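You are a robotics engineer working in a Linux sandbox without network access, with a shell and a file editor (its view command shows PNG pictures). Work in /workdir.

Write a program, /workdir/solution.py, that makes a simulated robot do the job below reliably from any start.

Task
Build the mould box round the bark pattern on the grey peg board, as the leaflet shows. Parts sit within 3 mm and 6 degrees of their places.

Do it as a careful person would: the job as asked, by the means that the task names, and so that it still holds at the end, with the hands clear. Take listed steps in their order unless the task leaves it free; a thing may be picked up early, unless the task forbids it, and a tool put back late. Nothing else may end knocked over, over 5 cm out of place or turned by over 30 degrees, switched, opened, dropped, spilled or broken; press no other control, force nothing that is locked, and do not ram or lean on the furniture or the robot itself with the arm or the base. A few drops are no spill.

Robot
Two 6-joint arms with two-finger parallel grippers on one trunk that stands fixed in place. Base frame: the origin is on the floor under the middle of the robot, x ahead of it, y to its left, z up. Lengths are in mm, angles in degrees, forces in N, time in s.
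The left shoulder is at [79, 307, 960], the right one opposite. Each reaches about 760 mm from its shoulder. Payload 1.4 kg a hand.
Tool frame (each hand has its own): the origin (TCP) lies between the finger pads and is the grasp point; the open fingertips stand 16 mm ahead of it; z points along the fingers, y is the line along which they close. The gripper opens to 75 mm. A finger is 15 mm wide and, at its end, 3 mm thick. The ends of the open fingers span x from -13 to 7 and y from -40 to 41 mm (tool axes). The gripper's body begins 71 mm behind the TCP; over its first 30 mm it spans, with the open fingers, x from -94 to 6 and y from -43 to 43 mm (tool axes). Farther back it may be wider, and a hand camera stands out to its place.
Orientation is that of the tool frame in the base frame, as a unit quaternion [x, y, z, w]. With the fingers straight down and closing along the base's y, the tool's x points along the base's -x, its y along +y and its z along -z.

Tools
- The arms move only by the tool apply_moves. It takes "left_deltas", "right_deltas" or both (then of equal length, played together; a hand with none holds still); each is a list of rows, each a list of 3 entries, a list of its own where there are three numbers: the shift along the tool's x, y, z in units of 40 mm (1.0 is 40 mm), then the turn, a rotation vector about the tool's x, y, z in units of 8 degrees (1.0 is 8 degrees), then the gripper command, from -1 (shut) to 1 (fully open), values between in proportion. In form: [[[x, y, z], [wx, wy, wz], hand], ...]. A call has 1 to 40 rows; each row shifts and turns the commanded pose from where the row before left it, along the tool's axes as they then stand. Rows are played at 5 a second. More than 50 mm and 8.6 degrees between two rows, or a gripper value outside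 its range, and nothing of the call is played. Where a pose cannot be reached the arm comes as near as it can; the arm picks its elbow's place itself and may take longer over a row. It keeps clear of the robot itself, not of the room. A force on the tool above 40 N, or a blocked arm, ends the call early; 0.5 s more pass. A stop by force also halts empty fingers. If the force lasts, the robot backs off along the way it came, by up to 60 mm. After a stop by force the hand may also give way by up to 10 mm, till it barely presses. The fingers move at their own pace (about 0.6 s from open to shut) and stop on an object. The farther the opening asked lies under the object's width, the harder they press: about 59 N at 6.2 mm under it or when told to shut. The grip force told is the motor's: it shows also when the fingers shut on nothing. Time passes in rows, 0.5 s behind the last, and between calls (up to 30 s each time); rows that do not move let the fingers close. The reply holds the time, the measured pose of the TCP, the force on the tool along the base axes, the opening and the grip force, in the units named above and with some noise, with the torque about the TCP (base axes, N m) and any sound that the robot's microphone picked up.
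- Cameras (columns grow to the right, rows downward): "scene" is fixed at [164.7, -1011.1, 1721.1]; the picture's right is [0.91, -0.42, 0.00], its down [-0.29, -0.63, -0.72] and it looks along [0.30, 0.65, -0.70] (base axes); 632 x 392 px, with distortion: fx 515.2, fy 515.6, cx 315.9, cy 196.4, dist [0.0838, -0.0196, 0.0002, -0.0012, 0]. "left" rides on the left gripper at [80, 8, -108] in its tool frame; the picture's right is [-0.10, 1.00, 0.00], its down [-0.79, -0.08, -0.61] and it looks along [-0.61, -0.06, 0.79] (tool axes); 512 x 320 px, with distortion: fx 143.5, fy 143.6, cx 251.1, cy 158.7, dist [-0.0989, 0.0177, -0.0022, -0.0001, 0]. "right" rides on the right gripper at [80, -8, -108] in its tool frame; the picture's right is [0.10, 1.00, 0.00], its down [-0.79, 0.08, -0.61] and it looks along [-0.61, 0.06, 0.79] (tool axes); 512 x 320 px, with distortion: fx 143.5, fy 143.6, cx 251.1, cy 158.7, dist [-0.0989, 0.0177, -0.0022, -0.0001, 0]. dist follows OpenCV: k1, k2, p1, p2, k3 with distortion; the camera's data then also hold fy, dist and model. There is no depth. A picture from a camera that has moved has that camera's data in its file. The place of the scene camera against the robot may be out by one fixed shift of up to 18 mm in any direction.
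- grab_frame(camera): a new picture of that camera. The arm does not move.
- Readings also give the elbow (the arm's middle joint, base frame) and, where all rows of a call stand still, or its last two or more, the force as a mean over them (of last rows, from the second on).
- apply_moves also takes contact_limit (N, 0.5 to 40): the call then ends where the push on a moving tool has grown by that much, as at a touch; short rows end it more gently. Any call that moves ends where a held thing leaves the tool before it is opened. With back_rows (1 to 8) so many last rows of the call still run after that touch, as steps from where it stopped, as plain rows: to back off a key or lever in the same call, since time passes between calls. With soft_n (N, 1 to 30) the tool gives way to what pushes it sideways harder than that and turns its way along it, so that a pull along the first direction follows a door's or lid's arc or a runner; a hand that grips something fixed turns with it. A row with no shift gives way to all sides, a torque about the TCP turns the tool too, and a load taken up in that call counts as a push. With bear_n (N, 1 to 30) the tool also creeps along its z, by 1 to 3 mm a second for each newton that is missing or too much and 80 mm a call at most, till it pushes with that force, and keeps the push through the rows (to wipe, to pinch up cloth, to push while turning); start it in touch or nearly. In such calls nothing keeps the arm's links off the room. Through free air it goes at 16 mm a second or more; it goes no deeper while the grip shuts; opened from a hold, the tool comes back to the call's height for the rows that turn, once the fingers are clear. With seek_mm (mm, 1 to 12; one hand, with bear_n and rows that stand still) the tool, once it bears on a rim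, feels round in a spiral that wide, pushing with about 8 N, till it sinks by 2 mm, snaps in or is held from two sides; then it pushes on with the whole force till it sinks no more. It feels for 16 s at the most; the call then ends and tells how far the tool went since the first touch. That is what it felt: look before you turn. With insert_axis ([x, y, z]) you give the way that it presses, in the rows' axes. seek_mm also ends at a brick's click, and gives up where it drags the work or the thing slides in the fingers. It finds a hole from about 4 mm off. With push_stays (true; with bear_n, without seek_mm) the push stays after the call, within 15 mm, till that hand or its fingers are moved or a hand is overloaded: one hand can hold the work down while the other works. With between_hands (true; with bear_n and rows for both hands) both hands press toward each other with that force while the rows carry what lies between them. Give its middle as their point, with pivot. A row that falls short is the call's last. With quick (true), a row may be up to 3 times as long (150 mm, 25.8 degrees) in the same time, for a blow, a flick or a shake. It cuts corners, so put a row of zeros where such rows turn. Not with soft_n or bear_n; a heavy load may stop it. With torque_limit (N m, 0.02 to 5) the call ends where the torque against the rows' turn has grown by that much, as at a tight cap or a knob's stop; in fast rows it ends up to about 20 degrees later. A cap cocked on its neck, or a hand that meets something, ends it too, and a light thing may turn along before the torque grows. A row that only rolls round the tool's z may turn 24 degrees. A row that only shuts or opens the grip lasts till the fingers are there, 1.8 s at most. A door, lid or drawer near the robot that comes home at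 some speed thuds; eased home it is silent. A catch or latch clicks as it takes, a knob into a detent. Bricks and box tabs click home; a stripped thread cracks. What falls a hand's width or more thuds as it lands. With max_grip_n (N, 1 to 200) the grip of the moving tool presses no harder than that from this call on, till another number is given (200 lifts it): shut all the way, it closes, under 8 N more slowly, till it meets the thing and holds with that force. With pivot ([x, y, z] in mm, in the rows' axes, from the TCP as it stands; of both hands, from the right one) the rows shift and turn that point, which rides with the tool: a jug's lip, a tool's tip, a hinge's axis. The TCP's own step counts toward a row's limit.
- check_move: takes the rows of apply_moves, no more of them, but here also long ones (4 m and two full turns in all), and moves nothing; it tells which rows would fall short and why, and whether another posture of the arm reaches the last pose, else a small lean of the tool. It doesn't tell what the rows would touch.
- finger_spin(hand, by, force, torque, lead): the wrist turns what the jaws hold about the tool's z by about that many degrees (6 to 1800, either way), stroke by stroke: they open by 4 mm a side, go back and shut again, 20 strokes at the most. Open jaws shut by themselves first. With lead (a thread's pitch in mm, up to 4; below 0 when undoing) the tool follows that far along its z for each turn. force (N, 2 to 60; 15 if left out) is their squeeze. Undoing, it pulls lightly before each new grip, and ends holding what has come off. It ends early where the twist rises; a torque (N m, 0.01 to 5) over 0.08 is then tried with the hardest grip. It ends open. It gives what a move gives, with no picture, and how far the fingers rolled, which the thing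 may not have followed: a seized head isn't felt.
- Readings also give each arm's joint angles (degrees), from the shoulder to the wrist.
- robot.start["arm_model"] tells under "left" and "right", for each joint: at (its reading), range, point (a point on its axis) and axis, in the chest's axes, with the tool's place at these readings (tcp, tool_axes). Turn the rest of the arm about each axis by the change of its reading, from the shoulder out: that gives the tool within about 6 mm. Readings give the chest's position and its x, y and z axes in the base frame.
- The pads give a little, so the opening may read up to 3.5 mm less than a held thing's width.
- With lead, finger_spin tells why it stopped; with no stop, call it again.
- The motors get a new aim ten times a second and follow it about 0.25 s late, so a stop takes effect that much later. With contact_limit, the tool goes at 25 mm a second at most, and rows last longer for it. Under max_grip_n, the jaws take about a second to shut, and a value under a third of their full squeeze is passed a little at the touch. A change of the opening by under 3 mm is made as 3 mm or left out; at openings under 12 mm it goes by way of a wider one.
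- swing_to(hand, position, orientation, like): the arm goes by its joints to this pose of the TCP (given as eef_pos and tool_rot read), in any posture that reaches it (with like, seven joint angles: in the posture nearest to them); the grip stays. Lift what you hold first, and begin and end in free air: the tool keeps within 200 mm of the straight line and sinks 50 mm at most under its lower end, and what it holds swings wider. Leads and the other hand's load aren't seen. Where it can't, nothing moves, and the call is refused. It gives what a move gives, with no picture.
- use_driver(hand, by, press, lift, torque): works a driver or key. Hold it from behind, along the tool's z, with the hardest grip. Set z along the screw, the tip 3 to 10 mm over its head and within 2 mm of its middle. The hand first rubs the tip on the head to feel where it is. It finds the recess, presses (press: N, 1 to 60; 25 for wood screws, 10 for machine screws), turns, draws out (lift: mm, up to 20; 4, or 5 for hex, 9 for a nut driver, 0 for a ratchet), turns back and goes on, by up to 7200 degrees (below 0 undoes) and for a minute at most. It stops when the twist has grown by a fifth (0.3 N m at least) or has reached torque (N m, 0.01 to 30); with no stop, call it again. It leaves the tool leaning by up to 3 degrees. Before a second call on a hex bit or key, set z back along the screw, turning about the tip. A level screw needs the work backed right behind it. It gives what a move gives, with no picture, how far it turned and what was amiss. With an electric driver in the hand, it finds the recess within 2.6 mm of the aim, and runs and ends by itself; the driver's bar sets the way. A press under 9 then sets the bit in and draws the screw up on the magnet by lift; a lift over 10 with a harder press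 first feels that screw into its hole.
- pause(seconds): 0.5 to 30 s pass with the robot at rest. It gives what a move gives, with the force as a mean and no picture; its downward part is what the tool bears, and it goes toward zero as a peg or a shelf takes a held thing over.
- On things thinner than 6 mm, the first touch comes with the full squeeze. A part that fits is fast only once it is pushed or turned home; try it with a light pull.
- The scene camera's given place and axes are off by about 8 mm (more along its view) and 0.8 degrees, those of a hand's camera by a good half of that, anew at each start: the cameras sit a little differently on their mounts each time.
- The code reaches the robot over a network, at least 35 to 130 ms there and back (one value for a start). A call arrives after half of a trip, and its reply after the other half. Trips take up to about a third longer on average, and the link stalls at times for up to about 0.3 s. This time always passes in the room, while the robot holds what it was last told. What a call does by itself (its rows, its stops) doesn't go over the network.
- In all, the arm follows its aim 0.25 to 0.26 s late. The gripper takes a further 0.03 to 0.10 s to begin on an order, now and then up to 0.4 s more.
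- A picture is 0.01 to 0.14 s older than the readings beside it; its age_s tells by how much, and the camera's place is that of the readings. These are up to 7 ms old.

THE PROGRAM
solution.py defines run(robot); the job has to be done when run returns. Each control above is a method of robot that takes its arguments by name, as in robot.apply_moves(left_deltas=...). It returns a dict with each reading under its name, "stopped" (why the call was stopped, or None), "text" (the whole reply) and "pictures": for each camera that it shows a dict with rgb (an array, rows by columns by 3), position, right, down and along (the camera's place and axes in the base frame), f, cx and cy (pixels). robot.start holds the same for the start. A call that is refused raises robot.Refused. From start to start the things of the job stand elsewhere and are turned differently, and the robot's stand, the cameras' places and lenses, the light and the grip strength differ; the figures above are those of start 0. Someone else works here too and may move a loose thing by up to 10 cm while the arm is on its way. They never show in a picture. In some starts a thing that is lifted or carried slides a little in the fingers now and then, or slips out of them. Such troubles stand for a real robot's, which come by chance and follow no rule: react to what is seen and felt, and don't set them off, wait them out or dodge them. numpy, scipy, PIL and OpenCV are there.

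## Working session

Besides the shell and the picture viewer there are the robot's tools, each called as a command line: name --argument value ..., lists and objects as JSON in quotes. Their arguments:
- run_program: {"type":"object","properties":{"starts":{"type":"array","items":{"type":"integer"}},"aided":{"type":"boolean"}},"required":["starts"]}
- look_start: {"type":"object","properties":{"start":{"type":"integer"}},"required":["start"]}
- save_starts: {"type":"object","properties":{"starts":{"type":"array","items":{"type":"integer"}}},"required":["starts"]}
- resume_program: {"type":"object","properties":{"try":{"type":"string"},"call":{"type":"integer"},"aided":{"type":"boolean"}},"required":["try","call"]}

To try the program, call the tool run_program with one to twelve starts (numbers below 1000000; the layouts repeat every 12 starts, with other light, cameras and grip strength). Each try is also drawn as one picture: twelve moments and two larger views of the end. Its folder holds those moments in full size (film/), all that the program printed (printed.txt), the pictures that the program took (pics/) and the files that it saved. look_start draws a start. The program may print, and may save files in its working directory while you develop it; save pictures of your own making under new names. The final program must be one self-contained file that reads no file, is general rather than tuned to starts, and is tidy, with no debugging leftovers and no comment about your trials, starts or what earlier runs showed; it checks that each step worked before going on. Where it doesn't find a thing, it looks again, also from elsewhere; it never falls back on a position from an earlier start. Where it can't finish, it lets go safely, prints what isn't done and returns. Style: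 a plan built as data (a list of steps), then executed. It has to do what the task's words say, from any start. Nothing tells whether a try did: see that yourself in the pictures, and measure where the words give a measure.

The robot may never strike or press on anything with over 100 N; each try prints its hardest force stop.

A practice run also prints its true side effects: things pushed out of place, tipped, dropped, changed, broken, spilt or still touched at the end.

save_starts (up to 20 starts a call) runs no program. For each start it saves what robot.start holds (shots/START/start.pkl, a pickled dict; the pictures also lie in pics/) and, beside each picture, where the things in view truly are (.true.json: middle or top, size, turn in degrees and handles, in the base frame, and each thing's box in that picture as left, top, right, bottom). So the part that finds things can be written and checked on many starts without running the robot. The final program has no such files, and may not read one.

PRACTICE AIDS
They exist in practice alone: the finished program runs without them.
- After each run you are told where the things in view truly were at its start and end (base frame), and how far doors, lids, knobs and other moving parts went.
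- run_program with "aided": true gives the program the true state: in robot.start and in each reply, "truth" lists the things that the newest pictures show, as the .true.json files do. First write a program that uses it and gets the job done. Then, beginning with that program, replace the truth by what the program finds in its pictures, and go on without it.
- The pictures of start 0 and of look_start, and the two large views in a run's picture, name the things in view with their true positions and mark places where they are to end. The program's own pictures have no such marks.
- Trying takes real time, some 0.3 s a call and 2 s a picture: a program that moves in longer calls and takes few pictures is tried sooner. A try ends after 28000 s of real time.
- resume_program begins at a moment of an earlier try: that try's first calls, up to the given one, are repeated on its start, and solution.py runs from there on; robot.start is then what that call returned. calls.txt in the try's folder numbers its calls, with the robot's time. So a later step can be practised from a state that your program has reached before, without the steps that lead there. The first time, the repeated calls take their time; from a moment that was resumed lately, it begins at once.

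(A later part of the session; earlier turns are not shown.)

run_program --starts '[144,145,146,147,148,149,150,151,152,153,154,155]' --aided true

```text
start 144: the program ran to its end; ended at 482 s after 314 calls; force stops 0; side effects: none; picture: runs/032_start144/film.png
truly, at the start (base frame, mm): peg board middle [482.0, -165.0, 762.0], turned 96.0 degrees; corner post middle [685.0, -340.0, 773.0], turned -38.0 degrees; corner post middle [657.0, -135.0, 773.0], turned -63.0 degrees; corner post middle [764.0, -420.0, 773.0], turned 170.0 degrees; corner post middle [414.0, -518.0, 773.0], turned -83.0 degrees; long mould wall middle [561.0, 221.0, 777.0], turned -2.0 degrees; notched mould wall middle [559.0, 171.0, 777.0], turned -2.0 degrees; long mould wall middle [558.0, 121.0, 777.0], turned -2.0 degrees; notched mould wall middle [556.0, 71.0, 777.0], turned -2.0 degrees; bark pattern middle [410.0, 51.0, 749.0], turned 124.0 degrees; wooden bridge middle [397.0, -391.0, 750.0], turned 78.0 degrees; sprue pin middle [698.0, -235.0, 774.0], turned 170.0 degrees; vent pin middle [501.0, -403.0, 779.0], turned -109.0 degrees; silicone beaker middle [465.0, 440.0, 918.0], turned -90.0 degrees; air filter middle [465.0, 365.0, 896.0], turned -90.0 degrees; blue pump valve middle [555.0, 380.0, 905.0], turned -90.0 degrees
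truly, at the end (base frame, mm): peg board middle [482.0, -165.0, 762.0], turned 96.0 degrees; corner post middle [685.0, -340.0, 773.0], turned -38.0 degrees; corner post middle [657.0, -135.0, 773.0], turned -63.0 degrees; corner post middle [764.0, -420.0, 773.0], turned 170.0 degrees; corner post middle [414.0, -518.0, 773.0], turned -83.0 degrees; long mould wall middle [561.0, 221.0, 777.0], turned -2.0 degrees; notched mould wall middle [559.0, 171.0, 777.0], turned -2.0 degrees; long mould wall middle [558.0, 121.0, 777.0], turned -2.0 degrees; notched mould wall middle [556.0, 71.0, 777.0], turned -2.0 degrees; bark pattern middle [482.0, -165.0, 771.0], turned 97.0 degrees; wooden bridge middle [397.0, -391.0, 750.0], turned 78.0 degrees; sprue pin middle [698.0, -235.0, 774.0], turned 170.0 degrees; vent pin middle [501.0, -403.0, 779.0], turned -109.0 degrees; air filter middle [465.0, 365.0, 896.0], turned -90.0 degrees; silicone beaker middle [465.0, 440.0, 918.0], turned -90.0 degrees; blue pump valve middle [555.0, 380.0, 905.0], turned -90.0 degrees
Setback: the right arm stopped: (practice drop) the held thing left the tool.
Setback: the right arm stopped: (practice drop) the held thing left the tool.
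Setback: the right arm stopped in row 5 (right hand): the held thing left the tool; the commanded pose is now the measured one.
Setback: the right arm stopped: (practice drop) the held thing left the tool.
Setback: the pattern has slid in the fingers.
Stopping: (practice) all drops recovered.
Not done: set the bark pattern on its pins; set the four posts on their pegs; slide the notched walls into the grooves; slide the long walls into the grooves; lay the bridge in the notches; put the sprue pin in the red hole; put the vent pin in the yellow hole; check the box from three sides.

start 145: the program ran to its end; ended at 362 s after 229 calls; force stops 0; side effects: none; picture: runs/032_start145/film.png
truly, at the start (base frame, mm): peg board middle [389.0, -177.0, 762.0], turned -16.0 degrees; corner post middle [487.0, -411.0, 773.0], turned 166.0 degrees; corner post middle [584.0, -526.0, 773.0], turned -52.0 degrees; corner post middle [626.0, -71.0, 773.0], turned 148.0 degrees; corner post middle [628.0, -299.0, 773.0], turned -12.0 degrees; long mould wall middle [545.0, 205.0, 777.0], turned 5.0 degrees; notched mould wall middle [550.0, 155.0, 777.0], turned 5.0 degrees; long mould wall middle [554.0, 105.0, 777.0], turned 5.0 degrees; notched mould wall middle [559.0, 55.0, 777.0], turned 5.0 degrees; bark pattern middle [362.0, 95.0, 749.0], turned 1.0 degrees; wooden bridge middle [308.0, -470.0, 750.0], turned -100.0 degrees; sprue pin middle [384.0, -519.0, 774.0], turned 142.0 degrees; vent pin middle [381.0, -416.0, 779.0], turned -85.0 degrees; silicone beaker middle [365.0, 440.0, 918.0], turned -90.0 degrees; air filter middle [365.0, 365.0, 896.0], turned -90.0 degrees; blue pump valve middle [455.0, 380.0, 905.0], turned -90.0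 degrees
truly, at the end (base frame, mm): peg board middle [389.0, -177.0, 762.0], turned -16.0 degrees; corner post middle [487.0, -411.0, 773.0], turned 166.0 degrees; corner post middle [584.0, -526.0, 773.0], turned -52.0 degrees; corner post middle [626.0, -71.0, 773.0], turned 148.0 degrees; corner post middle [628.0, -299.0, 773.0], turned -12.0 degrees; long mould wall middle [545.0, 205.0, 777.0], turned 5.0 degrees; notched mould wall middle [550.0, 155.0, 777.0], turned 5.0 degrees; long mould wall middle [554.0, 105.0, 777.0], turned 5.0 degrees; notched mould wall middle [559.0, 55.0, 777.0], turned 5.0 degrees; bark pattern middle [374.0, -206.0, 775.0], turned -7.0 degrees; wooden bridge middle [308.0, -470.0, 750.0], turned -100.0 degrees; sprue pin middle [384.0, -519.0, 774.0], turned 142.0 degrees; vent pin middle [381.0, -416.0, 779.0], turned -85.0 degrees; air filter middle [365.0, 365.0, 896.0], turned -90.0 degrees; silicone beaker middle [365.0, 440.0, 918.0], turned -90.0 degrees; blue pump valve middle [455.0, 380.0, 905.0], turned -90.0 degrees
Setback: the right arm stopped: (practice drop) the held thing left the tool.
Setback: the right arm stopped: (practice drop) the held thing left the tool.
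Setback: the right arm stopped: (practice drop) the held thing left the tool.
Setback: no hand can take the pattern as it seems to lie.
Stopping: no hand has a way to go on.
Not done: set the bark pattern on its pins; set the four posts on their pegs; slide the notched walls into the grooves; slide the long walls into the grooves; lay the bridge in the notches; put the sprue pin in the red hole; put the vent pin in the yellow hole; check the box from three sides.

start 146: the program ran to its end; ended at 411 s after 264 calls; force stops 0; side effects: none; picture: runs/032_start146/film.png
truly, at the start (base frame, mm): peg board middle [523.0, 39.0, 762.0], turned 176.0 degrees; corner post middle [565.0, -116.0, 773.0], turned 34.0 degrees; corner post middle [438.0, -215.0, 773.0], turned 77.0 degrees; corner post middle [432.0, -270.0, 773.0], turned 6.0 degrees; corner post middle [686.0, -115.0, 773.0], turned -30.0 degrees; long mould wall middle [628.0, 363.0, 777.0], turned -24.0 degrees; notched mould wall middle [607.0, 317.0, 777.0], turned -24.0 degrees; long mould wall middle [586.0, 272.0, 777.0], turned -24.0 degrees; notched mould wall middle [566.0, 226.0, 777.0], turned -24.0 degrees; bark pattern middle [401.0, 202.0, 749.0], turned -30.0 degrees; wooden bridge middle [354.0, -262.0, 750.0], turned 67.0 degrees; sprue pin middle [693.0, -214.0, 774.0], turned 131.0 degrees; vent pin middle [550.0, -252.0, 779.0], turned -79.0 degrees; small slotted disc middle [436.0, -515.0, 752.0], turned -73.0 degrees; large slotted disc middle [441.0, -645.0, 752.0], turned -90.0 degrees; spacer tube middle [528.0, -495.0, 750.0], turned -90.0 degrees
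truly, at the end (base frame, mm): peg board middle [494.0, 59.0, 762.0], turned -168.0 degrees; corner post middle [565.0, -116.0, 773.0], turned 34.0 degrees; corner post middle [438.0, -215.0, 773.0], turned 77.0 degrees; corner post middle [432.0, -270.0, 773.0], turned 6.0 degrees; corner post middle [686.0, -115.0, 773.0], turned -30.0 degrees; long mould wall middle [628.0, 363.0, 777.0], turned -24.0 degrees; notched mould wall middle [607.0, 317.0, 777.0], turned -24.0 degrees; long mould wall middle [586.0, 272.0, 777.0], turned -24.0 degrees; notched mould wall middle [566.0, 226.0, 777.0], turned -24.0 degrees; bark pattern middle [477.0, 95.0, 771.0], turned 2.0 degrees; wooden bridge middle [354.0, -262.0, 750.0], turned 67.0 degrees; sprue pin middle [693.0, -214.0, 774.0], turned 131.0 degrees; vent pin middle [550.0, -252.0, 779.0], turned -79.0 degrees; air filter middle [416.0, 565.0, 896.0], turned -90.0 degrees; small slotted disc middle [436.0, -515.0, 752.0], turned -73.0 degrees; silicone beaker middle [416.0, 640.0, 918.0], turned -90.0 degrees
Setback: the left arm stopped: (practice drop) the held thing left the tool.
Setback: the left arm stopped: (practice drop) the held thing left the tool.
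Setback: no hand can take the pattern as it seems to lie.
Stopping: no hand has a way to go on.
Not done: set the bark pattern on its pins; set the four posts on their pegs; slide the notched walls into the grooves; slide the long walls into the grooves; lay the bridge in the notches; put the sprue pin in the red hole; put the vent pin in the yellow hole; check the box from three sides.

start 147: the program ran to its end; ended at 320 s after 220 calls; force stops 0; side effects: none; picture: runs/032_start147/film.png
truly, at the start (base frame, mm): peg board middle [496.0, -110.0, 762.0], turned -89.0 degrees; corner post middle [621.0, -148.0, 773.0], turned 70.0 degrees; corner post middle [581.0, -403.0, 773.0], turned -100.0 degrees; corner post middle [337.0, -133.0, 773.0], turned 45.0 degrees; corner post middle [641.0, -213.0, 773.0], turned -37.0 degrees; long mould wall middle [538.0, 222.0, 777.0], turned 1.0 degrees; notched mould wall middle [539.0, 172.0, 777.0], turned 1.0 degrees; long mould wall middle [539.0, 122.0, 777.0], turned 1.0 degrees; notched mould wall middle [540.0, 72.0, 777.0], turned 1.0 degrees; bark pattern middle [421.0, 227.0, 749.0], turned 175.0 degrees; wooden bridge middle [619.0, -276.0, 750.0], turned 171.0 degrees; sprue pin middle [675.0, -26.0, 774.0], turned 11.0 degrees; vent pin middle [431.0, -340.0, 779.0], turned -95.0 degrees; air filter middle [415.0, 415.0, 896.0], turned -90.0 degrees; silicone beaker middle [415.0, 490.0, 918.0], turned -90.0 degrees; blue pump valve middle [505.0, 430.0, 905.0], turned -90.0 degrees
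truly, at the end (base frame, mm): peg board middle [496.0, -110.0, 762.0], turned -89.0 degrees; corner post middle [621.0, -148.0, 773.0], turned 70.0 degrees; corner post middle [581.0, -403.0, 773.0], turned -100.0 degrees; corner post middle [337.0, -133.0, 773.0], turned 45.0 degrees; corner post middle [641.0, -213.0, 773.0], turned -37.0 degrees; long mould wall middle [538.0, 222.0, 777.0], turned 1.0 degrees; notched mould wall middle [539.0, 172.0, 777.0], turned 1.0 degrees; long mould wall middle [539.0, 122.0, 777.0], turned 1.0 degrees; notched mould wall middle [540.0, 72.0, 777.0], turned 1.0 degrees; bark pattern middle [496.0, -110.0, 771.0], turned 91.0 degrees; wooden bridge middle [619.0, -276.0, 750.0], turned 171.0 degrees; sprue pin middle [675.0, -26.0, 774.0], turned 11.0 degrees; vent pin middle [431.0, -340.0, 779.0], turned -95.0 degrees; air filter middle [415.0, 415.0, 896.0], turned -90.0 degrees; silicone beaker middle [415.0, 490.0, 918.0], turned -90.0 degrees; blue pump valve middle [505.0, 430.0, 905.0], turned -90.0 degrees
Setback: the left arm stopped: (practice drop) the held thing left the tool.
Setback: the pattern is not where it was.
Setback: the left arm stopped: (practice drop) the held thing left the tool.
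Setback: the left arm stopped: (practice drop) the held thing left the tool.
Stopping: (practice) all drops recovered.
Not done: set the bark pattern on its pins; set the four posts on their pegs; slide the notched walls into the grooves; slide the long walls into the grooves; lay the bridge in the notches; put the sprue pin in the red hole; put the vent pin in the yellow hole; check the box from three sides.

start 148: the program ran to its end; ended at 1740 s after 1431 calls; force stops 0; side effects: none; picture: runs/032_start148/film.png
truly, at the start (base frame, mm): peg board middle [627.0, 35.0, 762.0], turned 5.0 degrees; corner post middle [640.0, -259.0, 773.0], turned 49.0 degrees; corner post middle [467.0, -7.0, 773.0], turned 67.0 degrees; corner post middle [521.0, -331.0, 773.0], turned 121.0 degrees; corner post middle [752.0, -262.0, 773.0], turned -56.0 degrees; long mould wall middle [586.0, 332.0, 777.0], turned -25.0 degrees; notched mould wall middle [565.0, 287.0, 777.0], turned -25.0 degrees; long mould wall middle [544.0, 241.0, 777.0], turned -25.0 degrees; notched mould wall middle [523.0, 196.0, 777.0], turned -25.0 degrees; bark pattern middle [388.0, 286.0, 749.0], turned 76.0 degrees; wooden bridge middle [667.0, -92.0, 750.0], turned 178.0 degrees; sprue pin middle [553.0, -174.0, 774.0], turned -82.0 degrees; vent pin middle [416.0, -152.0, 779.0], turned -85.0 degrees; air filter middle [466.0, 565.0, 896.0], turned -90.0 degrees; silicone beaker middle [466.0, 640.0, 918.0], turned -90.0 degrees; small slotted disc middle [486.0, -515.0, 752.0], turned -73.0 degrees
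truly, at the end (base frame, mm): peg board middle [587.0, 43.0, 762.0], turned 24.0 degrees; corner post middle [640.0, -259.0, 773.0], turned 49.0 degrees; corner post middle [404.0, -331.0, 773.0], turned -8.0 degrees; corner post middle [521.0, -331.0, 773.0], turned 121.0 degrees; corner post middle [752.0, -262.0, 773.0], turned -56.0 degrees; long mould wall middle [587.0, 332.0, 777.0], turned -25.0 degrees; notched mould wall middle [565.0, 287.0, 777.0], turned -25.0 degrees; long mould wall middle [544.0, 242.0, 777.0], turned -25.0 degrees; notched mould wall middle [523.0, 196.0, 777.0], turned -25.0 degrees; bark pattern middle [409.0, 3.0, 778.0], turned 120.0 degrees; wooden bridge middle [667.0, -92.0, 750.0], turned 178.0 degrees; sprue pin middle [553.0, -174.0, 774.0], turned -82.0 degrees; vent pin middle [416.0, -152.0, 779.0], turned -85.0 degrees; air filter middle [466.0, 565.0, 896.0], turned -90.0 degrees; silicone beaker middle [466.0, 640.0, 918.0], turned -90.0 degrees; small slotted disc middle [486.0, -515.0, 752.0], turned -73.0 degrees
Setback: the post is not where it was.
Setback: the left arm stopped: (practice drop) the held thing left the tool.
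Setback: the left arm stopped: (practice drop) the held thing left the tool.
Setback: the right arm stopped: (practice drop) the held thing left the tool.
Setback: the pattern does not go in.
Setback: the left arm is held back.
Setback: the pattern does not go in.
Setback: the pattern does not go in.
Setback: the pattern does not go in.
Setback: the pattern does not go in.
Not done: set the bark pattern on its pins; set the four posts on their pegs; slide the notched walls into the grooves; slide the long walls into the grooves; lay the bridge in the notches; put the sprue pin in the red hole; put the vent pin in the yellow hole; check the box from three sides.

start 149: the program ran to its end; ended at 327 s after 237 calls; force stops 0; side effects: none; picture: runs/032_start149/film.png
truly, at the start (base frame, mm): peg board middle [507.0, -82.0, 762.0], turned -84.0 degrees; corner post middle [365.0, -182.0, 773.0], turned 72.0 degrees; corner post middle [585.0, -497.0, 773.0], turned -87.0 degrees; corner post middle [694.0, -126.0, 773.0], turned 43.0 degrees; corner post middle [641.0, -315.0, 773.0], turned -87.0 degrees; long mould wall middle [544.0, 224.0, 777.0], turned -6.0 degrees; notched mould wall middle [539.0, 175.0, 777.0], turned -6.0 degrees; long mould wall middle [534.0, 125.0, 777.0], turned -6.0 degrees; notched mould wall middle [528.0, 75.0, 777.0], turned -6.0 degrees; bark pattern middle [389.0, 258.0, 749.0], turned 174.0 degrees; wooden bridge middle [497.0, -417.0, 750.0], turned -176.0 degrees; sprue pin middle [700.0, -269.0, 774.0], turned 179.0 degrees; vent pin middle [393.0, -331.0, 779.0], turned -118.0 degrees; silicone beaker middle [415.0, 490.0, 918.0], turned -90.0 degrees; air filter middle [415.0, 415.0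, 896.0], turned -90.0 degrees; blue pump valve middle [505.0, 430.0, 905.0], turned -90.0 degrees
truly, at the end (base frame, mm): peg board middle [507.0, -82.0, 762.0], turned -84.0 degrees; corner post middle [365.0, -182.0, 773.0], turned 72.0 degrees; corner post middle [585.0, -497.0, 773.0], turned -87.0 degrees; corner post middle [694.0, -126.0, 773.0], turned 43.0 degrees; corner post middle [641.0, -315.0, 773.0], turned -87.0 degrees; long mould wall middle [544.0, 224.0, 777.0], turned -6.0 degrees; notched mould wall middle [539.0, 175.0, 777.0], turned -6.0 degrees; long mould wall middle [534.0, 125.0, 777.0], turned -6.0 degrees; notched mould wall middle [528.0, 75.0, 777.0], turned -6.0 degrees; bark pattern middle [507.0, -81.0, 771.0], turned 96.0 degrees; wooden bridge middle [497.0, -417.0, 750.0], turned -176.0 degrees; sprue pin middle [700.0, -269.0, 774.0], turned 179.0 degrees; vent pin middle [393.0, -331.0, 779.0], turned -118.0 degrees; air filter middle [415.0, 415.0, 896.0], turned -90.0 degrees; silicone beaker middle [415.0, 490.0, 918.0], turned -90.0 degrees; blue pump valve middle [505.0, 430.0, 905.0], turned -90.0 degrees
Setback: the left arm stopped: (practice drop) the held thing left the tool.
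Setback: the left arm stopped: (practice drop) the held thing left the tool.
Setback: the left arm stopped: (practice drop) the held thing left the tool.
Setback: the pattern has slid in the fingers.
Stopping: (practice) all drops recovered.
Not done: set the bark pattern on its pins; set the four posts on their pegs; slide the notched walls into the grooves; slide the long walls into the grooves; lay the bridge in the notches; put the sprue pin in the red hole; put the vent pin in the yellow hole; check the box from three sides.

start 150: the program ran to its end; ended at 618 s after 413 calls; force stops 0; side effects: none; picture: runs/032_start150/film.png
truly, at the start (base frame, mm): peg board middle [576.0, -49.0, 762.0], turned -77.0 degrees; corner post middle [406.0, -212.0, 773.0], turned -150.0 degrees; corner post middle [670.0, -329.0, 773.0], turned -98.0 degrees; corner post middle [410.0, -130.0, 773.0], turned 157.0 degrees; corner post middle [686.0, -413.0, 773.0], turned -132.0 degrees; long mould wall middle [562.0, 268.0, 777.0], turned -9.0 degrees; notched mould wall middle [555.0, 218.0, 777.0], turned -9.0 degrees; long mould wall middle [547.0, 169.0, 777.0], turned -9.0 degrees; notched mould wall middle [540.0, 119.0, 777.0], turned -9.0 degrees; bark pattern middle [538.0, 347.0, 749.0], turned -8.0 degrees; wooden bridge middle [561.0, -431.0, 750.0], turned -8.0 degrees; sprue pin middle [587.0, -240.0, 774.0], turned 104.0 degrees; vent pin middle [490.0, -286.0, 779.0], turned -125.0 degrees; air filter middle [465.0, 465.0, 896.0], turned -90.0 degrees; silicone beaker middle [466.0, 540.0, 918.0], turned -90.0 degrees; blue pump valve middle [555.0, 480.0, 905.0], turned -90.0 degrees
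truly, at the end (base frame, mm): peg board middle [537.0, -43.0, 762.0], turned -56.0 degrees; corner post middle [406.0, -212.0, 773.0], turned -150.0 degrees; corner post middle [670.0, -329.0, 773.0], turned -98.0 degrees; corner post middle [410.0, -130.0, 773.0], turned 157.0 degrees; corner post middle [686.0, -413.0, 773.0], turned -132.0 degrees; long mould wall middle [562.0, 268.0, 777.0], turned -9.0 degrees; notched mould wall middle [555.0, 221.0, 777.0], turned -9.0 degrees; long mould wall middle [547.0, 166.0, 777.0], turned -9.0 degrees; notched mould wall middle [540.0, 119.0, 777.0], turned -9.0 degrees; bark pattern middle [563.0, 199.0, 787.0], turned -9.0 degrees; wooden bridge middle [561.0, -431.0, 750.0], turned -8.0 degrees; sprue pin middle [587.0, -240.0, 774.0], turned 104.0 degrees; vent pin middle [490.0, -286.0, 779.0], turned -125.0 degrees; air filter middle [465.0, 465.0, 896.0], turned -90.0 degrees; silicone beaker middle [466.0, 540.0, 918.0], turned -90.0 degrees; blue pump valve middle [555.0, 480.0, 905.0], turned -90.0 degrees
Setback: the left arm stopped: (practice drop) the held thing left the tool.
Setback: the left arm stopped: (practice drop) the held thing left the tool.
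Setback: no hand can take the pattern as it seems to lie.
Stopping: no hand has a way to go on.
Not done: set the bark pattern on its pins; set the four posts on their pegs; slide the notched walls into the grooves; slide the long walls into the grooves; lay the bridge in the notches; put the sprue pin in the red hole; put the vent pin in the yellow hole; check the box from three sides.

start 151: the program ran to its end; ended at 269 s after 190 calls; force stops 0; side effects: none; picture: runs/032_start151/film.png
truly, at the start (base frame, mm): peg board middle [503.0, 24.0, 762.0], turned -91.0 degrees; corner post middle [527.0, -129.0, 773.0], turned 44.0 degrees; corner post middle [599.0, -372.0, 773.0], turned -171.0 degrees; corner post middle [636.0, -78.0, 773.0], turned -147.0 degrees; corner post middle [426.0, -120.0, 773.0], turned -38.0 degrees; long mould wall middle [581.0, 338.0, 777.0], turned -9.0 degrees; notched mould wall middle [572.0, 289.0, 777.0], turned -9.0 degrees; long mould wall middle [564.0, 239.0, 777.0], turned -9.0 degrees; notched mould wall middle [556.0, 190.0, 777.0], turned -9.0 degrees; bark pattern middle [428.0, 249.0, 749.0], turned 176.0 degrees; wooden bridge middle [532.0, -247.0, 750.0], turned 73.0 degrees; sprue pin middle [644.0, -131.0, 774.0], turned 131.0 degrees; vent pin middle [415.0, -281.0, 779.0], turned -96.0 degrees; small slotted disc middle [436.0, -565.0, 752.0], turned -73.0 degrees; pin block middle [418.0, -251.0, 758.0], turned -96.0 degrees; spacer tube middle [528.0, -490.0, 750.0], turned -90.0 degrees
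truly, at the end (base frame, mm): peg board middle [503.0, 24.0, 762.0], turned -92.0 degrees; corner post middle [527.0, -129.0, 773.0], turned 44.0 degrees; corner post middle [599.0, -372.0, 773.0], turned -171.0 degrees; corner post middle [636.0, -78.0, 773.0], turned -147.0 degrees; corner post middle [426.0, -120.0, 773.0], turned -38.0 degrees; long mould wall middle [581.0, 338.0, 777.0], turned -9.0 degrees; notched mould wall middle [572.0, 289.0, 777.0], turned -9.0 degrees; long mould wall middle [564.0, 239.0, 777.0], turned -9.0 degrees; notched mould wall middle [556.0, 190.0, 777.0], turned -9.0 degrees; bark pattern middle [503.0, 24.0, 771.0], turned 88.0 degrees; wooden bridge middle [532.0, -247.0, 750.0], turned 73.0 degrees; sprue pin middle [644.0, -131.0, 774.0], turned 131.0 degrees; air filter middle [415.0, 515.0, 896.0], turned -90.0 degrees; silicone beaker middle [415.0, 590.0, 918.0], turned -90.0 degrees; blue pump valve middle [505.0, 530.0, 905.0], turned -90.0 degrees; pin block middle [418.0, -251.0, 758.0], turned -96.0 degrees
Setback: the left arm stopped: (practice drop) the held thing left the tool.
Setback: the left arm stopped: (practice drop) the held thing left the tool.
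Setback: the left arm stopped: (practice drop) the held thing left the tool.
Stopping: (practice) all drops recovered.
Not done: set the bark pattern on its pins; set the four posts on their pegs; slide the notched walls into the grooves; slide the long walls into the grooves; lay the bridge in the notches; put the sprue pin in the red hole; put the vent pin in the yellow hole; check the box from three sides.

start 152: the program ran to its end; ended at 285 s after 199 calls; force stops 0; side effects: none; picture: runs/032_start152/film.png
truly, at the start (base frame, mm): peg board middle [359.0, -168.0, 762.0], turned -80.0 degrees; corner post middle [553.0, -285.0, 773.0], turned 13.0 degrees; corner post middle [534.0, -459.0, 773.0], turned 117.0 degrees; corner post middle [546.0, -27.0, 773.0], turned 52.0 degrees; corner post middle [538.0, -351.0, 773.0], turned -141.0 degrees; long mould wall middle [536.0, 214.0, 777.0], turned -5.0 degrees; notched mould wall middle [531.0, 164.0, 777.0], turned -5.0 degrees; long mould wall middle [526.0, 114.0, 777.0], turned -5.0 degrees; notched mould wall middle [522.0, 64.0, 777.0], turned -5.0 degrees; bark pattern middle [525.0, -210.0, 749.0], turned -19.0 degrees; wooden bridge middle [305.0, -404.0, 750.0], turned 72.0 degrees; sprue pin middle [501.0, -515.0, 774.0], turned 86.0 degrees; vent pin middle [408.0, -454.0, 779.0], turned -81.0 degrees; air filter middle [365.0, 365.0, 896.0], turned -90.0 degrees; silicone beaker middle [365.0, 440.0, 918.0], turned -90.0 degrees; blue pump valve middle [455.0, 380.0, 905.0], turned -90.0 degrees
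truly, at the end (base frame, mm): peg board middle [359.0, -168.0, 762.0], turned -80.0 degrees; corner post middle [553.0, -285.0, 773.0], turned 13.0 degrees; corner post middle [534.0, -459.0, 773.0], turned 117.0 degrees; corner post middle [546.0, -27.0, 773.0], turned 52.0 degrees; corner post middle [538.0, -351.0, 773.0], turned -141.0 degrees; long mould wall middle [536.0, 214.0, 777.0], turned -5.0 degrees; notched mould wall middle [531.0, 164.0, 777.0], turned -5.0 degrees; long mould wall middle [526.0, 114.0, 777.0], turned -5.0 degrees; notched mould wall middle [522.0, 64.0, 777.0], turned -5.0 degrees; bark pattern middle [359.0, -169.0, 771.0], turned 100.0 degrees; wooden bridge middle [305.0, -404.0, 750.0], turned 72.0 degrees; sprue pin middle [501.0, -515.0, 774.0], turned 86.0 degrees; vent pin middle [408.0, -454.0, 779.0], turned -81.0 degrees; air filter middle [365.0, 365.0, 896.0], turned -90.0 degrees; silicone beaker middle [365.0, 440.0, 918.0], turned -90.0 degrees; blue pump valve middle [455.0, 380.0, 905.0], turned -90.0 degrees
Setback: the right arm stopped: (practice drop) the held thing left the tool.
Setback: the right arm stopped: (practice drop) the held thing left the tool.
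Setback: the right arm stopped: (practice drop) the held thing left the tool.
Stopping: (practice) all drops recovered.
Not done: set the bark pattern on its pins; set the four posts on their pegs; slide the notched walls into the grooves; slide the long walls into the grooves; lay the bridge in the notches; put the sprue pin in the red hole; put the vent pin in the yellow hole; check the box from three sides.

start 153: the program ran to its end; ended at 307 s after 207 calls; force stops 0; side effects: none; picture: runs/032_start153/film.png
truly, at the start (base frame, mm): peg board middle [495.0, -148.0, 762.0], turned -27.0 degrees; corner post middle [364.0, -498.0, 773.0], turned 139.0 degrees; corner post middle [416.0, -557.0, 773.0], turned 21.0 degrees; corner post middle [300.0, -214.0, 773.0], turned -6.0 degrees; corner post middle [595.0, -338.0, 773.0], turned 169.0 degrees; long mould wall middle [589.0, 170.0, 777.0], turned -38.0 degrees; notched mould wall middle [558.0, 131.0, 777.0], turned -38.0 degrees; long mould wall middle [527.0, 92.0, 777.0], turned -38.0 degrees; notched mould wall middle [496.0, 53.0, 777.0], turned -38.0 degrees; bark pattern middle [338.0, 68.0, 749.0], turned -97.0 degrees; wooden bridge middle [287.0, -349.0, 750.0], turned 90.0 degrees; sprue pin middle [322.0, -153.0, 774.0], turned -129.0 degrees; vent pin middle [424.0, -402.0, 779.0], turned -87.0 degrees; silicone beaker middle [365.0, 440.0, 918.0], turned -90.0 degrees; air filter middle [365.0, 365.0, 896.0], turned -90.0 degrees; blue pump valve middle [455.0, 380.0, 905.0], turned -90.0 degrees
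truly, at the end (base frame, mm): peg board middle [495.0, -148.0, 762.0], turned -27.0 degrees; corner post middle [364.0, -498.0, 773.0], turned 139.0 degrees; corner post middle [416.0, -557.0, 773.0], turned 21.0 degrees; corner post middle [300.0, -214.0, 773.0], turned -6.0 degrees; corner post middle [595.0, -338.0, 773.0], turned 169.0 degrees; long mould wall middle [589.0, 170.0, 777.0], turned -38.0 degrees; notched mould wall middle [558.0, 131.0, 777.0], turned -38.0 degrees; long mould wall middle [527.0, 92.0, 777.0], turned -38.0 degrees; notched mould wall middle [496.0, 53.0, 777.0], turned -38.0 degrees; bark pattern middle [494.0, -148.0, 771.0], turned 154.0 degrees; wooden bridge middle [287.0, -349.0, 750.0], turned 90.0 degrees; sprue pin middle [322.0, -153.0, 774.0], turned -129.0 degrees; vent pin middle [424.0, -402.0, 779.0], turned -87.0 degrees; air filter middle [365.0, 365.0, 896.0], turned -90.0 degrees; silicone beaker middle [365.0, 440.0, 918.0], turned -90.0 degrees; blue pump valve middle [455.0, 380.0, 905.0], turned -90.0 degrees
Setback: the right arm stopped: (practice drop) the held thing left the tool.
Setback: the right arm stopped: (practice drop) the held thing left the tool.
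Setback: the right arm stopped: (practice drop) the held thing left the tool.
Stopping: (practice) all drops recovered.
Not done: set the bark pattern on its pins; set the four posts on their pegs; slide the notched walls into the grooves; slide the long walls into the grooves; lay the bridge in the notches; put the sprue pin in the red hole; put the vent pin in the yellow hole; check the box from three sides.

start 154: the program ran to its end; ended at 370 s after 228 calls; force stops 0; side effects: none; picture: runs/032_start154/film.png
truly, at the start (base frame, mm): peg board middle [406.0, -167.0, 762.0], turned -82.0 degrees; corner post middle [262.0, -196.0, 773.0], turned 47.0 degrees; corner post middle [405.0, -492.0, 773.0], turned 55.0 degrees; corner post middle [554.0, -187.0, 773.0], turned 57.0 degrees; corner post middle [549.0, -313.0, 773.0], turned 144.0 degrees; long mould wall middle [520.0, 146.0, 777.0], turned -4.0 degrees; notched mould wall middle [517.0, 96.0, 777.0], turned -4.0 degrees; long mould wall middle [514.0, 47.0, 777.0], turned -4.0 degrees; notched mould wall middle [511.0, -3.0, 777.0], turned -4.0 degrees; bark pattern middle [381.0, 18.0, 749.0], turned 39.0 degrees; wooden bridge middle [338.0, -438.0, 750.0], turned 85.0 degrees; sprue pin middle [537.0, -135.0, 774.0], turned 118.0 degrees; vent pin middle [501.0, -451.0, 779.0], turned -70.0 degrees; silicone beaker middle [365.0, 440.0, 918.0], turned -90.0 degrees; air filter middle [365.0, 365.0, 896.0], turned -90.0 degrees; blue pump valve middle [455.0, 380.0, 905.0], turned -90.0 degrees
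truly, at the end (base frame, mm): peg board middle [406.0, -167.0, 762.0], turned -82.0 degrees; corner post middle [262.0, -196.0, 773.0], turned 47.0 degrees; corner post middle [405.0, -492.0, 773.0], turned 55.0 degrees; corner post middle [554.0, -187.0, 773.0], turned 57.0 degrees; corner post middle [549.0, -313.0, 773.0], turned 144.0 degrees; long mould wall middle [289.0, 30.0, 771.0], turned -94.0 degrees; notched mould wall middle [378.0, -1.0, 771.0], turned -19.0 degrees; long mould wall middle [514.0, 47.0, 777.0], turned -4.0 degrees; notched mould wall middle [511.0, -3.0, 777.0], turned -4.0 degrees; bark pattern middle [387.0, -108.0, 771.0], turned 67.0 degrees; wooden bridge middle [338.0, -438.0, 750.0], turned 85.0 degrees; sprue pin middle [537.0, -135.0, 774.0], turned 118.0 degrees; vent pin middle [501.0, -451.0, 779.0], turned -70.0 degrees; air filter middle [365.0, 365.0, 896.0], turned -90.0 degrees; silicone beaker middle [365.0, 440.0, 918.0], turned -90.0 degrees; blue pump valve middle [455.0, 380.0, 905.0], turned -90.0 degrees
Setback: the right arm stopped: (practice drop) the held thing left the tool.
Setback: the right arm stopped: (practice drop) the held thing left the tool.
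Setback: no hand can take the pattern as it seems to lie.
Stopping: no hand has a way to go on.
Not done: set the bark pattern on its pins; set the four posts on their pegs; slide the notched walls into the grooves; slide the long walls into the grooves; lay the bridge in the notches; put the sprue pin in the red hole; put the vent pin in the yellow hole; check the box from three sides.

start 155: the program ran to its end; ended at 449 s after 301 calls; force stops 0; side effects: none; picture: runs/032_start155/film.png
truly, at the start (base frame, mm): peg board middle [468.0, -152.0, 762.0], turned -65.0 degrees; corner post middle [553.0, -344.0, 773.0], turned -100.0 degrees; corner post middle [612.0, -387.0, 773.0], turned -119.0 degrees; corner post middle [694.0, -491.0, 773.0], turned 154.0 degrees; corner post middle [644.0, -244.0, 773.0], turned -11.0 degrees; long mould wall middle [512.0, 176.0, 777.0], turned -1.0 degrees; notched mould wall middle [510.0, 126.0, 777.0], turned -1.0 degrees; long mould wall middle [509.0, 76.0, 777.0], turned -1.0 degrees; notched mould wall middle [508.0, 26.0, 777.0], turned -1.0 degrees; bark pattern middle [371.0, 185.0, 749.0], turned 170.0 degrees; wooden bridge middle [274.0, -85.0, 750.0], turned 76.0 degrees; sprue pin middle [322.0, -352.0, 774.0], turned 163.0 degrees; vent pin middle [483.0, -411.0, 779.0], turned -93.0 degrees; silicone beaker middle [365.0, 440.0, 918.0], turned -90.0 degrees; air filter middle [365.0, 365.0, 896.0], turned -90.0 degrees; blue pump valve middle [455.0, 380.0, 905.0], turned -90.0 degrees
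truly, at the end (base frame, mm): peg board middle [468.0, -152.0, 762.0], turned -65.0 degrees; corner post middle [553.0, -344.0, 773.0], turned -100.0 degrees; corner post middle [612.0, -387.0, 773.0], turned -119.0 degrees; corner post middle [694.0, -491.0, 773.0], turned 154.0 degrees; corner post middle [644.0, -244.0, 773.0], turned -11.0 degrees; long mould wall middle [512.0, 176.0, 777.0], turned -1.0 degrees; notched mould wall middle [510.0, 126.0, 777.0], turned -1.0 degrees; long mould wall middle [511.0, 76.0, 777.0], turned -1.0 degrees; notched mould wall middle [508.0, 26.0, 777.0], turned -1.0 degrees; bark pattern middle [468.0, -152.0, 771.0], turned -64.0 degrees; wooden bridge middle [268.0, -95.0, 750.0], turned 77.0 degrees; sprue pin middle [322.0, -352.0, 774.0], turned 163.0 degrees; vent pin middle [483.0, -411.0, 779.0], turned -93.0 degrees; air filter middle [365.0, 365.0, 896.0], turned -90.0 degrees; silicone beaker middle [365.0, 440.0, 918.0], turned -90.0 degrees; blue pump valve middle [455.0, 380.0, 905.0], turned -90.0 degrees
Setback: the left arm stopped: (practice drop) the held thing left the tool.
Setback: the left arm stopped: (practice drop) the held thing left the tool.
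Setback: the right arm stopped: (practice drop) the held thing left the tool.
Setback: the pattern is not where it was.
Stopping: (practice) all drops recovered.
Not done: set the bark pattern on its pins; set the four posts on their pegs; slide the notched walls into the grooves; slide the long walls into the grooves; lay the bridge in the notches; put the sprue pin in the red hole; put the vent pin in the yellow hole; check the box from three sides.
```

```bash
cd /workdir && grep -h "END real" runs/032_*/debug.txt | tr '\n' ' '; for s in 145 146 154; do echo; echo == $s; grep -v "votes" runs/032_start$s/debug.txt | grep "cands\|ADOPT\|truth\|PRINT\|PICK\|inject" | tail -17 | cut -c1-200; done
```

```text
[314 482s] END real 777 66 pics [229 362s] END real 570 49 pics [264 411s] END real 751 60 pics [220 320s] END real 532 46 pics [1431 1740s] END real 3192 353 pics [237 327s] END real 552 50 pics [413 618s] END real 927 94 pics [190 268s] END real 468 41 pics [199 285s] END real 522 41 pics [207 306s] END real 543 41 pics [228 370s] END real 623 46 pics [301 448s] END real 681 63 pics 
== 145
[213 319s]    cands pattern [76.  52.  13.4] 0 0.59 0.62 [ 718.6 -222.   745.3] yaw -94 tilt 9 | 0.58 0.46 [ 211.3 -445.4  748.4] yaw -89 tilt 8
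[213 319s]    cands pattern [76.  52.  13.4] 20 0.62 0.51 [ 718.5 -219.3  754.8] yaw -88 tilt 14 | 0.64 0.47 [561.9 137.  752.1] yaw 5 tilt 7
[213 319s]    cands leaning pattern about 0.62 [ 718.6 -222.   745.3] yaw -94 tilt 9 => 0.64 [ 710.4 -219.5  751.9] yaw -90 tilt 6 | 0.58 [ 707.4 -224.2  750.7] yaw -102 tilt 41
[213 319s]    cands leaning pattern about 0.57 [ 727.2 -219.9  739.1] yaw -86 tilt 0 => 0.67 [ 731.4 -217.6  762.7] yaw -85 tilt 48 | 0.63 [ 712.5 -219.5  749.7] yaw -89 tilt 6
[213 319s] ADOPT pattern6 [ 712.  -220.9  752.7] yaw -83 tilt 3
[213 319s]       truth {'centre': [374.0, -206.0, 775.0], 'yaw': -7.0, 'tilt': 9} est centre [ 712.  -221.3  759.4]
[213 319s] PRINT Setback: no hand can take the pattern as it seems to lie.
[227 348s]    cands pattern [76.  52.  13.4] 0.0 0.59 0.45 [730.6 -73.7 739.5] yaw -106 tilt 0 | 0.60 0.44 [ 726.3 -211.6  739.5] yaw -84 tilt 0
[227 348s]    cands pattern [76.  52.  13.4] 0 0.60 0.47 [ 723.7 -209.6  740.9] yaw -77 tilt 7 | 0.59 0.48 [728.9 -76.2 749. ] yaw -106 tilt 6
[227 348s]    cands pattern [76.  52.  13.4] 20 0.75 0.46 [723.1 -76.5 768.3] yaw -96 tilt 29 | 0.70 0.41 [ 715.4 -221.8  756.6] yaw -90 tilt 4
[227 348s]    cands leaning pattern about 0.46 [ 716.1 -220.4  753. ] yaw -86 tilt 3 => 0.55 [ 728.3 -214.   764.6] yaw -79 tilt 51 | 0.55 [ 727.7 -220.3  762.3] yaw -87 tilt 35
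[227 348s]    cands leaning pattern about 0.46 [723.1 -76.5 768.3] yaw -96 tilt 29 => 0.57 [725.3 -74.5 770.9] yaw -74 tilt 58 | 0.55 [720.  -75.4 754.6] yaw -99 tilt 25
[227 348s]    cands leaning pattern about 0.37 [ 386.  -178.   761.5] yaw -19 tilt 0 => 0.47 [ 379.9 -210.   756.2] yaw -27 tilt 45 | 0.45 [ 382.3 -201.1  756.6] yaw -18 tilt 25
[227 348s] ADOPT pattern6 [ 685.6 -225.8  753.2] yaw -93 tilt 53
[227 348s]       truth {'centre': [374.0, -206.0, 775.0], 'yaw': -7.0, 'tilt': 9} est centre [ 690.9 -225.6  757.3]
[227 348s] PRINT Stopping: no hand has a way to go on.
[229 362s] PRINT Not done: set the bark pattern on its pins; set the four posts on their pegs; slide the notched walls into the grooves; slide the long walls into the grooves; lay the bridge in the no

== 146
[262 377s] ADOPT pattern6 [ 755.7 -118.8  766.2] yaw 80 tilt 3
[262 377s]       truth {'centre': [477.0, 95.0, 771.0], 'yaw': 2.0, 'tilt': 0} est centre [ 755.8 -118.5  772.9]
[262 377s]    cands post [30. 30. 66.] 0.0 1.05 0.59 [ 686.1 -115.7  740.3] yaw -30 tilt 0 | 0.83 0.31 [490.2  -7.5 740.7] yaw 9 tilt 0
[262 377s]    cands post [30. 30. 66.] 0 1.05 0.58 [ 686.9 -116.2  739. ] yaw -31 tilt 1 | 0.84 0.51 [540.8  78.1 818.5] yaw 99 tilt 160
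[262 377s]    cands post [30. 30. 66.] 20 0.98 0.34 [ 448.5 -287.   756.9] yaw 9 tilt 11 | 1.01 0.23 [553.8   8.4 754.8] yaw 101 tilt 6
[262 377s]    cands post [66. 30. 30.] 0 1.08 0.34 [ 804.5 -165.   763.2] yaw 128 tilt 88 | 1.06 0.34 [764.7  60.  761.3] yaw -26 tilt 88
[262 377s]    cands post [66. 30. 30.] 20 1.05 0.41 [785.8  45.4 778.3] yaw -24 tilt 88 | 0.99 0.32 [ 798.9 -166.3  791.6] yaw 100 tilt 118
[262 377s]    cands leaning post about 0.59 [ 686.1 -115.7  740.3] yaw -30 tilt 0 => 0.59 [ 686.9 -115.8  739.7] yaw -30 tilt 0 | 0.59 [ 685.9 -115.8  740.8] yaw -30 tilt 0
[262 377s]    cands leaning post about 0.58 [ 686.9 -116.2  739. ] yaw -31 tilt 1 => 0.59 [ 686.7 -115.4  739.9] yaw -29 tilt 1 | 0.59 [ 687.  -116.2  739.7] yaw -30 tilt 0
[262 377s]    cands leaning post about 0.59 [ 686.4 -116.1  740.5] yaw -30 tilt 0 => 0.59 [ 686.9 -115.6  740.1] yaw -29 tilt 1 | 0.59 [ 687.1 -115.2  739.6] yaw -29 tilt 1
[262 377s] ADOPT post12 [ 687.5 -116.8  740. ] yaw -30 tilt 0
[262 377s]       truth {'centre': [686.0, -115.0, 773.0], 'yaw': -30.0, 'tilt': 0} est centre [ 687.4 -116.7  773. ]
[262 377s]    cands sprue pin [18.1 18.1 68. ] 0.0 1.39 0.74 [ 692.  -217.   739.3] yaw -149 tilt 0 | 0.54 0.44 [779.4  11.7 740.3] yaw -134 tilt 0
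[262 377s] ADOPT sprue13 [ 695.  -216.8  739.5] yaw 52 tilt 0
[262 377s]       truth {'centre': [693.0, -214.0, 774.0], 'yaw': 131.0, 'tilt': 0} est centre [ 694.7 -216.9  773.5]
[262 377s] PRINT Stopping: no hand has a way to go on.
[264 411s] PRINT Not done: set the bark pattern on its pins; set the four posts on their pegs; slide the notched walls into the grooves; slide the long walls into the grooves; lay the bridge in the no

== 154
[144 238s]    cands leaning pattern about 0.54 [522.1 127.8 760.1] yaw 176 tilt 5 => 0.62 [528.5 128.8 747. ] yaw 177 tilt 13 | 0.61 [527.9 123.  766.5] yaw -178 tilt 37
[144 238s]    cands leaning pattern about 0.27 [ 402.9 -175.1  760.5] yaw -76 tilt 0 => 0.32 [ 412.6 -207.1  758.4] yaw -70 tilt 21 | 0.32 [ 416.9 -206.8  755.9] yaw -79 tilt 22
[144 238s]    cands leaning pattern about 0.44 [487.3  34.5 755.7] yaw -177 tilt 12 => 0.50 [487.2  21.3 772.1] yaw 178 tilt 70 | 0.47 [487.2  33.8 753.3] yaw -178 tilt 8
[144 238s] ADOPT pattern6 [527.9 123.  766.5] yaw -178 tilt 37
[144 238s]       truth {'centre': [387.0, -108.0, 771.0], 'yaw': 67.0, 'tilt': 0} est centre [523.9 123.7 771.8]
[144 238s] PICK longW2 left [523.2 147.5 745.6] yaw -4 tilt 1 pitch 15>15 tcp [-30.   0.  47.] cost 6.0 -> [290.4  29.8 738.6] yaw -94 tilt 1 stage
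[177 288s] PICK notchedW3 left [519.6  96.6 744.2] yaw -4 tilt 0 pitch 20>20 tcp [-22.   0.  53.] cost 7.3 -> [380.2   0.  737.9] yaw -19 tilt 0 stage
[226 358s]    cands pattern [76.  52.  13.4] 0.0 
[226 358s]    cands pattern [76.  52.  13.4] 0 
[226 358s]    cands pattern [76.  52.  13.4] 20 0.80 0.49 [524.4  13.2 750.2] yaw 175 tilt 10 | 0.75 0.51 [493.9  18.5 753. ] yaw 178 tilt 15
[226 358s]    cands leaning pattern about 0.49 [524.4  13.2 750.2] yaw 175 tilt 10 => 0.57 [521.2  14.2 757.9] yaw 176 tilt 42 | 0.51 [524.7  18.3 749.5] yaw 167 tilt 17
[226 358s]    cands leaning pattern about 0.51 [493.9  18.5 753. ] yaw 178 tilt 15 => 0.56 [493.   31.5 763.1] yaw 175 tilt 54 | 0.53 [495.1  16.9 749.3] yaw 178 tilt 15
[226 358s]    cands leaning pattern about 0.48 [505.1 127.3 741.4] yaw 177 tilt 13 => 0.56 [500.5 120.5 749.1] yaw 175 tilt 6 | 0.48 [510.7 123.5 744.2] yaw -178 tilt 19
[226 358s] ADOPT pattern6 [491.6  29.2 765.8] yaw 178 tilt 52
[226 358s]       truth {'centre': [387.0, -108.0, 771.0], 'yaw': 67.0, 'tilt': 0} est centre [490.4  24.  769.9]
[226 358s] PRINT Stopping: no hand has a way to go on.
[228 370s] PRINT Not done: set the bark pattern on its pins; set the four posts on their pegs; slide the notched walls into the grooves; slide the long walls into the grooves; lay the bridge in the no
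```

```bash
cd /workdir && grep -v "votes" runs/032_start148/debug.txt | awk '/inject/{n++} n>=2' | grep "cands\|ADOPT\|truth\|PRINT\|PICK\|inject\|inhand\|ONWARD\|hold\|pressed" | head -48 | cut -c1-190
```

```text
[205 311s]    !! injected drop [385.8 277.3 862.2]
[205 311s] PRINT Setback: the left arm stopped: (practice drop) the held thing left the tool.
[220 332s]    cands pattern [76.  52.  13.4] 0.0 1.61 0.69 [452.1 135.  737.7] yaw 20 tilt 1 | 0.58 0.30 [313.4  60.8 735.6] yaw 91 tilt 0
[220 332s] ADOPT pattern6 [452.5 134.7 736.6] yaw 20 tilt 0
[220 332s]       truth {'centre': [451.0, 133.0, 749.0], 'yaw': -160.0, 'tilt': 180} est centre [452.5 134.7 743.3]
[220 332s] PICK pattern6 right [452.5 134.7 736.6] yaw 20 tilt 0 pitch 35>35 tcp [-9.2  0.  21.1] cost 4.2 -> [588.6  44.9 757.6] yaw 24 tilt 0 seat
[232 354s]   hold 51.4 [-0.5 -0.1 -1.1  0.2  0.   0. ]
[235 357s]   pic 48 r board0:0.68 pattern6:0.43  inhand [-0.9  0.  -2.6 -0.1  0.2 -0. ] err [0.6 0.8 2.5] tilt 2/178
[236 360s]    !! injected drop [440.1 128.  777.3]
[236 360s] PRINT Setback: the right arm stopped: (practice drop) the held thing left the tool.
[254 387s]    cands pattern [76.  52.  13.4] 0.0 1.58 0.70 [441.4 126.8 738.2] yaw 20 tilt 0 | 0.53 0.40 [309.3   4.7 736.6] yaw 90 tilt 0
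[254 387s] ADOPT pattern6 [440.7 126.6 737.3] yaw 20 tilt 0
[254 387s]       truth {'centre': [439.0, 126.0, 749.0], 'yaw': -160.0, 'tilt': 180} est centre [440.7 126.6 744. ]
[254 387s] PICK pattern6 right [440.7 126.6 737.3] yaw 20 tilt 0 pitch 35>35 tcp [-9.2  0.  21.1] cost 4.2 -> [588.6  44.8 758.1] yaw 24 tilt 0 seat
[268 411s]   hold 51.1 [-0.4 -0.6  0.1 -0.1 -0.   0.1]
[271 413s]   pic 54 r board0:0.71 pattern6:0.49  inhand [-0.7  0.  -1.1  0.   0.2  0.2] err [0.3 0.7 2.7] tilt 1/179
[279 426s]   pic 55 r board0:0.78,0.80 pattern6:0.61,0.71  inhand [-0.1  0.1 -1.8 -0.   0.4 -0.2] err [ 0.1 -0.4  3.5] tilt 1/179
[283 431s]   pic 57 r board0:0.58,0.81 pattern6:0.49,0.51  inhand [-0.   0.1 -1.6  0.   0.4 -0.2] err [ 0.9 -0.6  2.8] tilt 0/179
[291 443s]   pressed [ 5.6  5.2 22.8] lag [ 0.1  2.5  1.4 -1.  -0.4  0.4] F [-1.2, -1.0, 7.0] open 51.1
[294 444s]   pic 59 r board0:0.61,0.81 pattern6:0.56,0.53  inhand [ 0.2  0.1 -1.7 -0.1  0.5 -0.2] err [ 0.7 -0.7  2.2] tilt 2/178
[299 448s]   pic 61 r board0:0.58,0.80 pattern6:0.48,0.58  inhand [ 0.2  0.1 -1.6  0.1  0.5 -0.1] err [ 0.1 -0.3  2.5] tilt 0/180
[306 458s]   pressed [ 7.2  4.2 22.6] lag [ 0.2  2.1  1.6 -0.9  0.2  0.3] F [-1.6, -0.8, 5.8] open 51.1
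[309 459s]   pic 63 r board0:0.62,0.80 pattern6:0.58,0.55  inhand [ 0.2  0.2 -1.8 -0.   0.5 -0.1] err [0.6 0.2 2.5] tilt 2/178
[314 464s]   pic 65 r board0:0.59,0.81 pattern6:0.52,0.53  inhand [ 0.2  0.1 -1.8  0.   0.5 -0.2] err [-0.1 -0.3  2.9] tilt 0/179
[321 473s]   pressed [ 6.3  5.2 22.4] lag [-0.3  2.1  1.3 -0.7 -0.6  0.4] F [2.2, 1.7, 5.1] open 51.1
[324 474s]   pic 67 r board0:0.60,0.80 pattern6:0.59,0.53  inhand [ 0.1  0.2 -1.7 -0.1  0.5 -0.3] err [ 0.1 -0.2  2.4] tilt 2/178
[329 477s]   pic 69 r board0:0.60,0.80 pattern6:0.49,0.56  inhand [ 0.1  0.2 -1.5 -0.1  0.5 -0.3] err [0.6 0.  2.2] tilt 1/179
[333 483s]   pressed [ 6.6  4.6 22.8] lag [-0.3  2.5  1.2 -0.2 -0.4  0.4] F [6.5, 5.1, 6.6] open 51.1
[336 484s]   pic 71 r board0:0.59,0.80 pattern6:0.61,0.58  inhand [ 0.   0.2 -1.6 -0.2  0.7 -0.3] err [ 0.8 -0.3  2.5] tilt 2/178
[341 488s]   pic 73 r board0:0.56,0.80 pattern6:0.52,0.48  inhand [ 0.1  0.2 -1.6 -0.1  0.7 -0.3] err [ 0.7 -0.5  2.5] tilt 0/180
[348 497s]   pressed [ 6.7  5.7 21.8] lag [ 0.2  2.1  0.6  0.1  0.1 -0.3] F [4.5, 2.5, 5.8] open 51.1
[351 498s]   pic 75 r board0:0.57,0.80 pattern6:0.59,0.52  inhand [ 0.   0.2 -1.6 -0.1  0.7 -0.3] err [-0.  -0.2  2.6] tilt 3/178
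[356 502s]   pic 77 r board0:0.56,0.80 pattern6:0.52,0.52  inhand [ 0.   0.2 -1.5 -0.   0.8 -0.3] err [ 0.4 -0.7  2.9] tilt 1/179
[360 508s]   pressed [ 5.7  4.6 22.8] lag [ 0.2  2.5  0.8 -0.4 -0.3 -0.3] F [-3.7, -2.9, 5.7] open 51.1
[363 509s]   pic 79 r board0:0.59,0.80 pattern6:0.57,0.58  inhand [ 0.2  0.2 -1.6 -0.1  0.7 -0.3] err [0.  0.1 2.4] tilt 2/178
[368 513s]   pic 81 r board0:0.59,0.81 pattern6:0.50,0.54  inhand [ 0.   0.2 -1.5 -0.1  0.8 -0.3] err [ 0.6 -0.1  3. ] tilt 1/179
[371 518s]   pressed [ 3.2  2.3 20.3] lag [-0.3  2.1  0.7 -1.3 -0.3  0.3] F [-8.3, -5.4, 5.3] open 51.1
[374 519s]   pic 83 r board0:0.57,0.81 pattern6:0.55,0.51  inhand [ 0.   0.1 -1.5 -0.2  0.8 -0.4] err [-0.  -0.5  1.8] tilt 2/179
[379 523s]   pic 85 r board0:0.58,0.81 pattern6:0.49,0.53  inhand [ 0.   0.1 -1.5 -0.1  0.8 -0.5] err [-0.  -0.1  2.7] tilt 0/179
[384 530s]   pressed [ 5.8  4.8 22.2] lag [-0.2  2.5  0.6 -0.5 -0.2  0.1] F [-1.4, -0.1, 6.9] open 51.1
[387 531s]   pic 87 r board0:0.62,0.81 pattern6:0.59,0.52  inhand [ 0.1  0.1 -1.7 -0.1  0.7 -0.5] err [-0.1 -0.2  2.5] tilt 2/178
[392 535s]   pic 89 r board0:0.58,0.80 pattern6:0.51,0.54  inhand [ 0.1  0.1 -1.7 -0.1  0.7 -0.5] err [-0.2 -0.3  2.7] tilt 1/180
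[401 546s]   pressed [ 4.6  3.1 21.9] lag [ 0.3  2.9  0.5 -0.9  0.5 -0.4] F [-8.4, -5.8, 5.9] open 51.1
[404 547s]   pic 91 r board0:0.57,0.80 pattern6:0.56,0.57  inhand [ 0.1  0.2 -1.6 -0.1  0.8 -0.4] err [ 0.7 -0.4  2. ] tilt 2/179
[409 551s]   pic 93 r board0:0.57,0.81 pattern6:0.49,0.55  inhand [-0.   0.2 -1.5 -0.1  0.8 -0.4] err [ 0.1 -0.   2.1] tilt 1/179
[420 564s]   pressed [ 6.8  4.  21.6] lag [ 0.4  1.8  2.2 -1.3  0.6  0.2] F [3.7, 2.1, 7.9] open 51.1
[423 565s]   pic 95 r board0:0.60,0.80 pattern6:0.60,0.57  inhand [ 0.   0.2 -1.7 -0.1  0.6 -0.4] err [ 0.8 -0.6  2.2] tilt 2/179
[428 569s]   pic 97 r board0:0.58,0.81 pattern6:0.47,0.55  inhand [ 0.1  0.2 -1.6 -0.1  0.6 -0.4] err [ 0.1 -0.3  2.6] tilt 1/180
```

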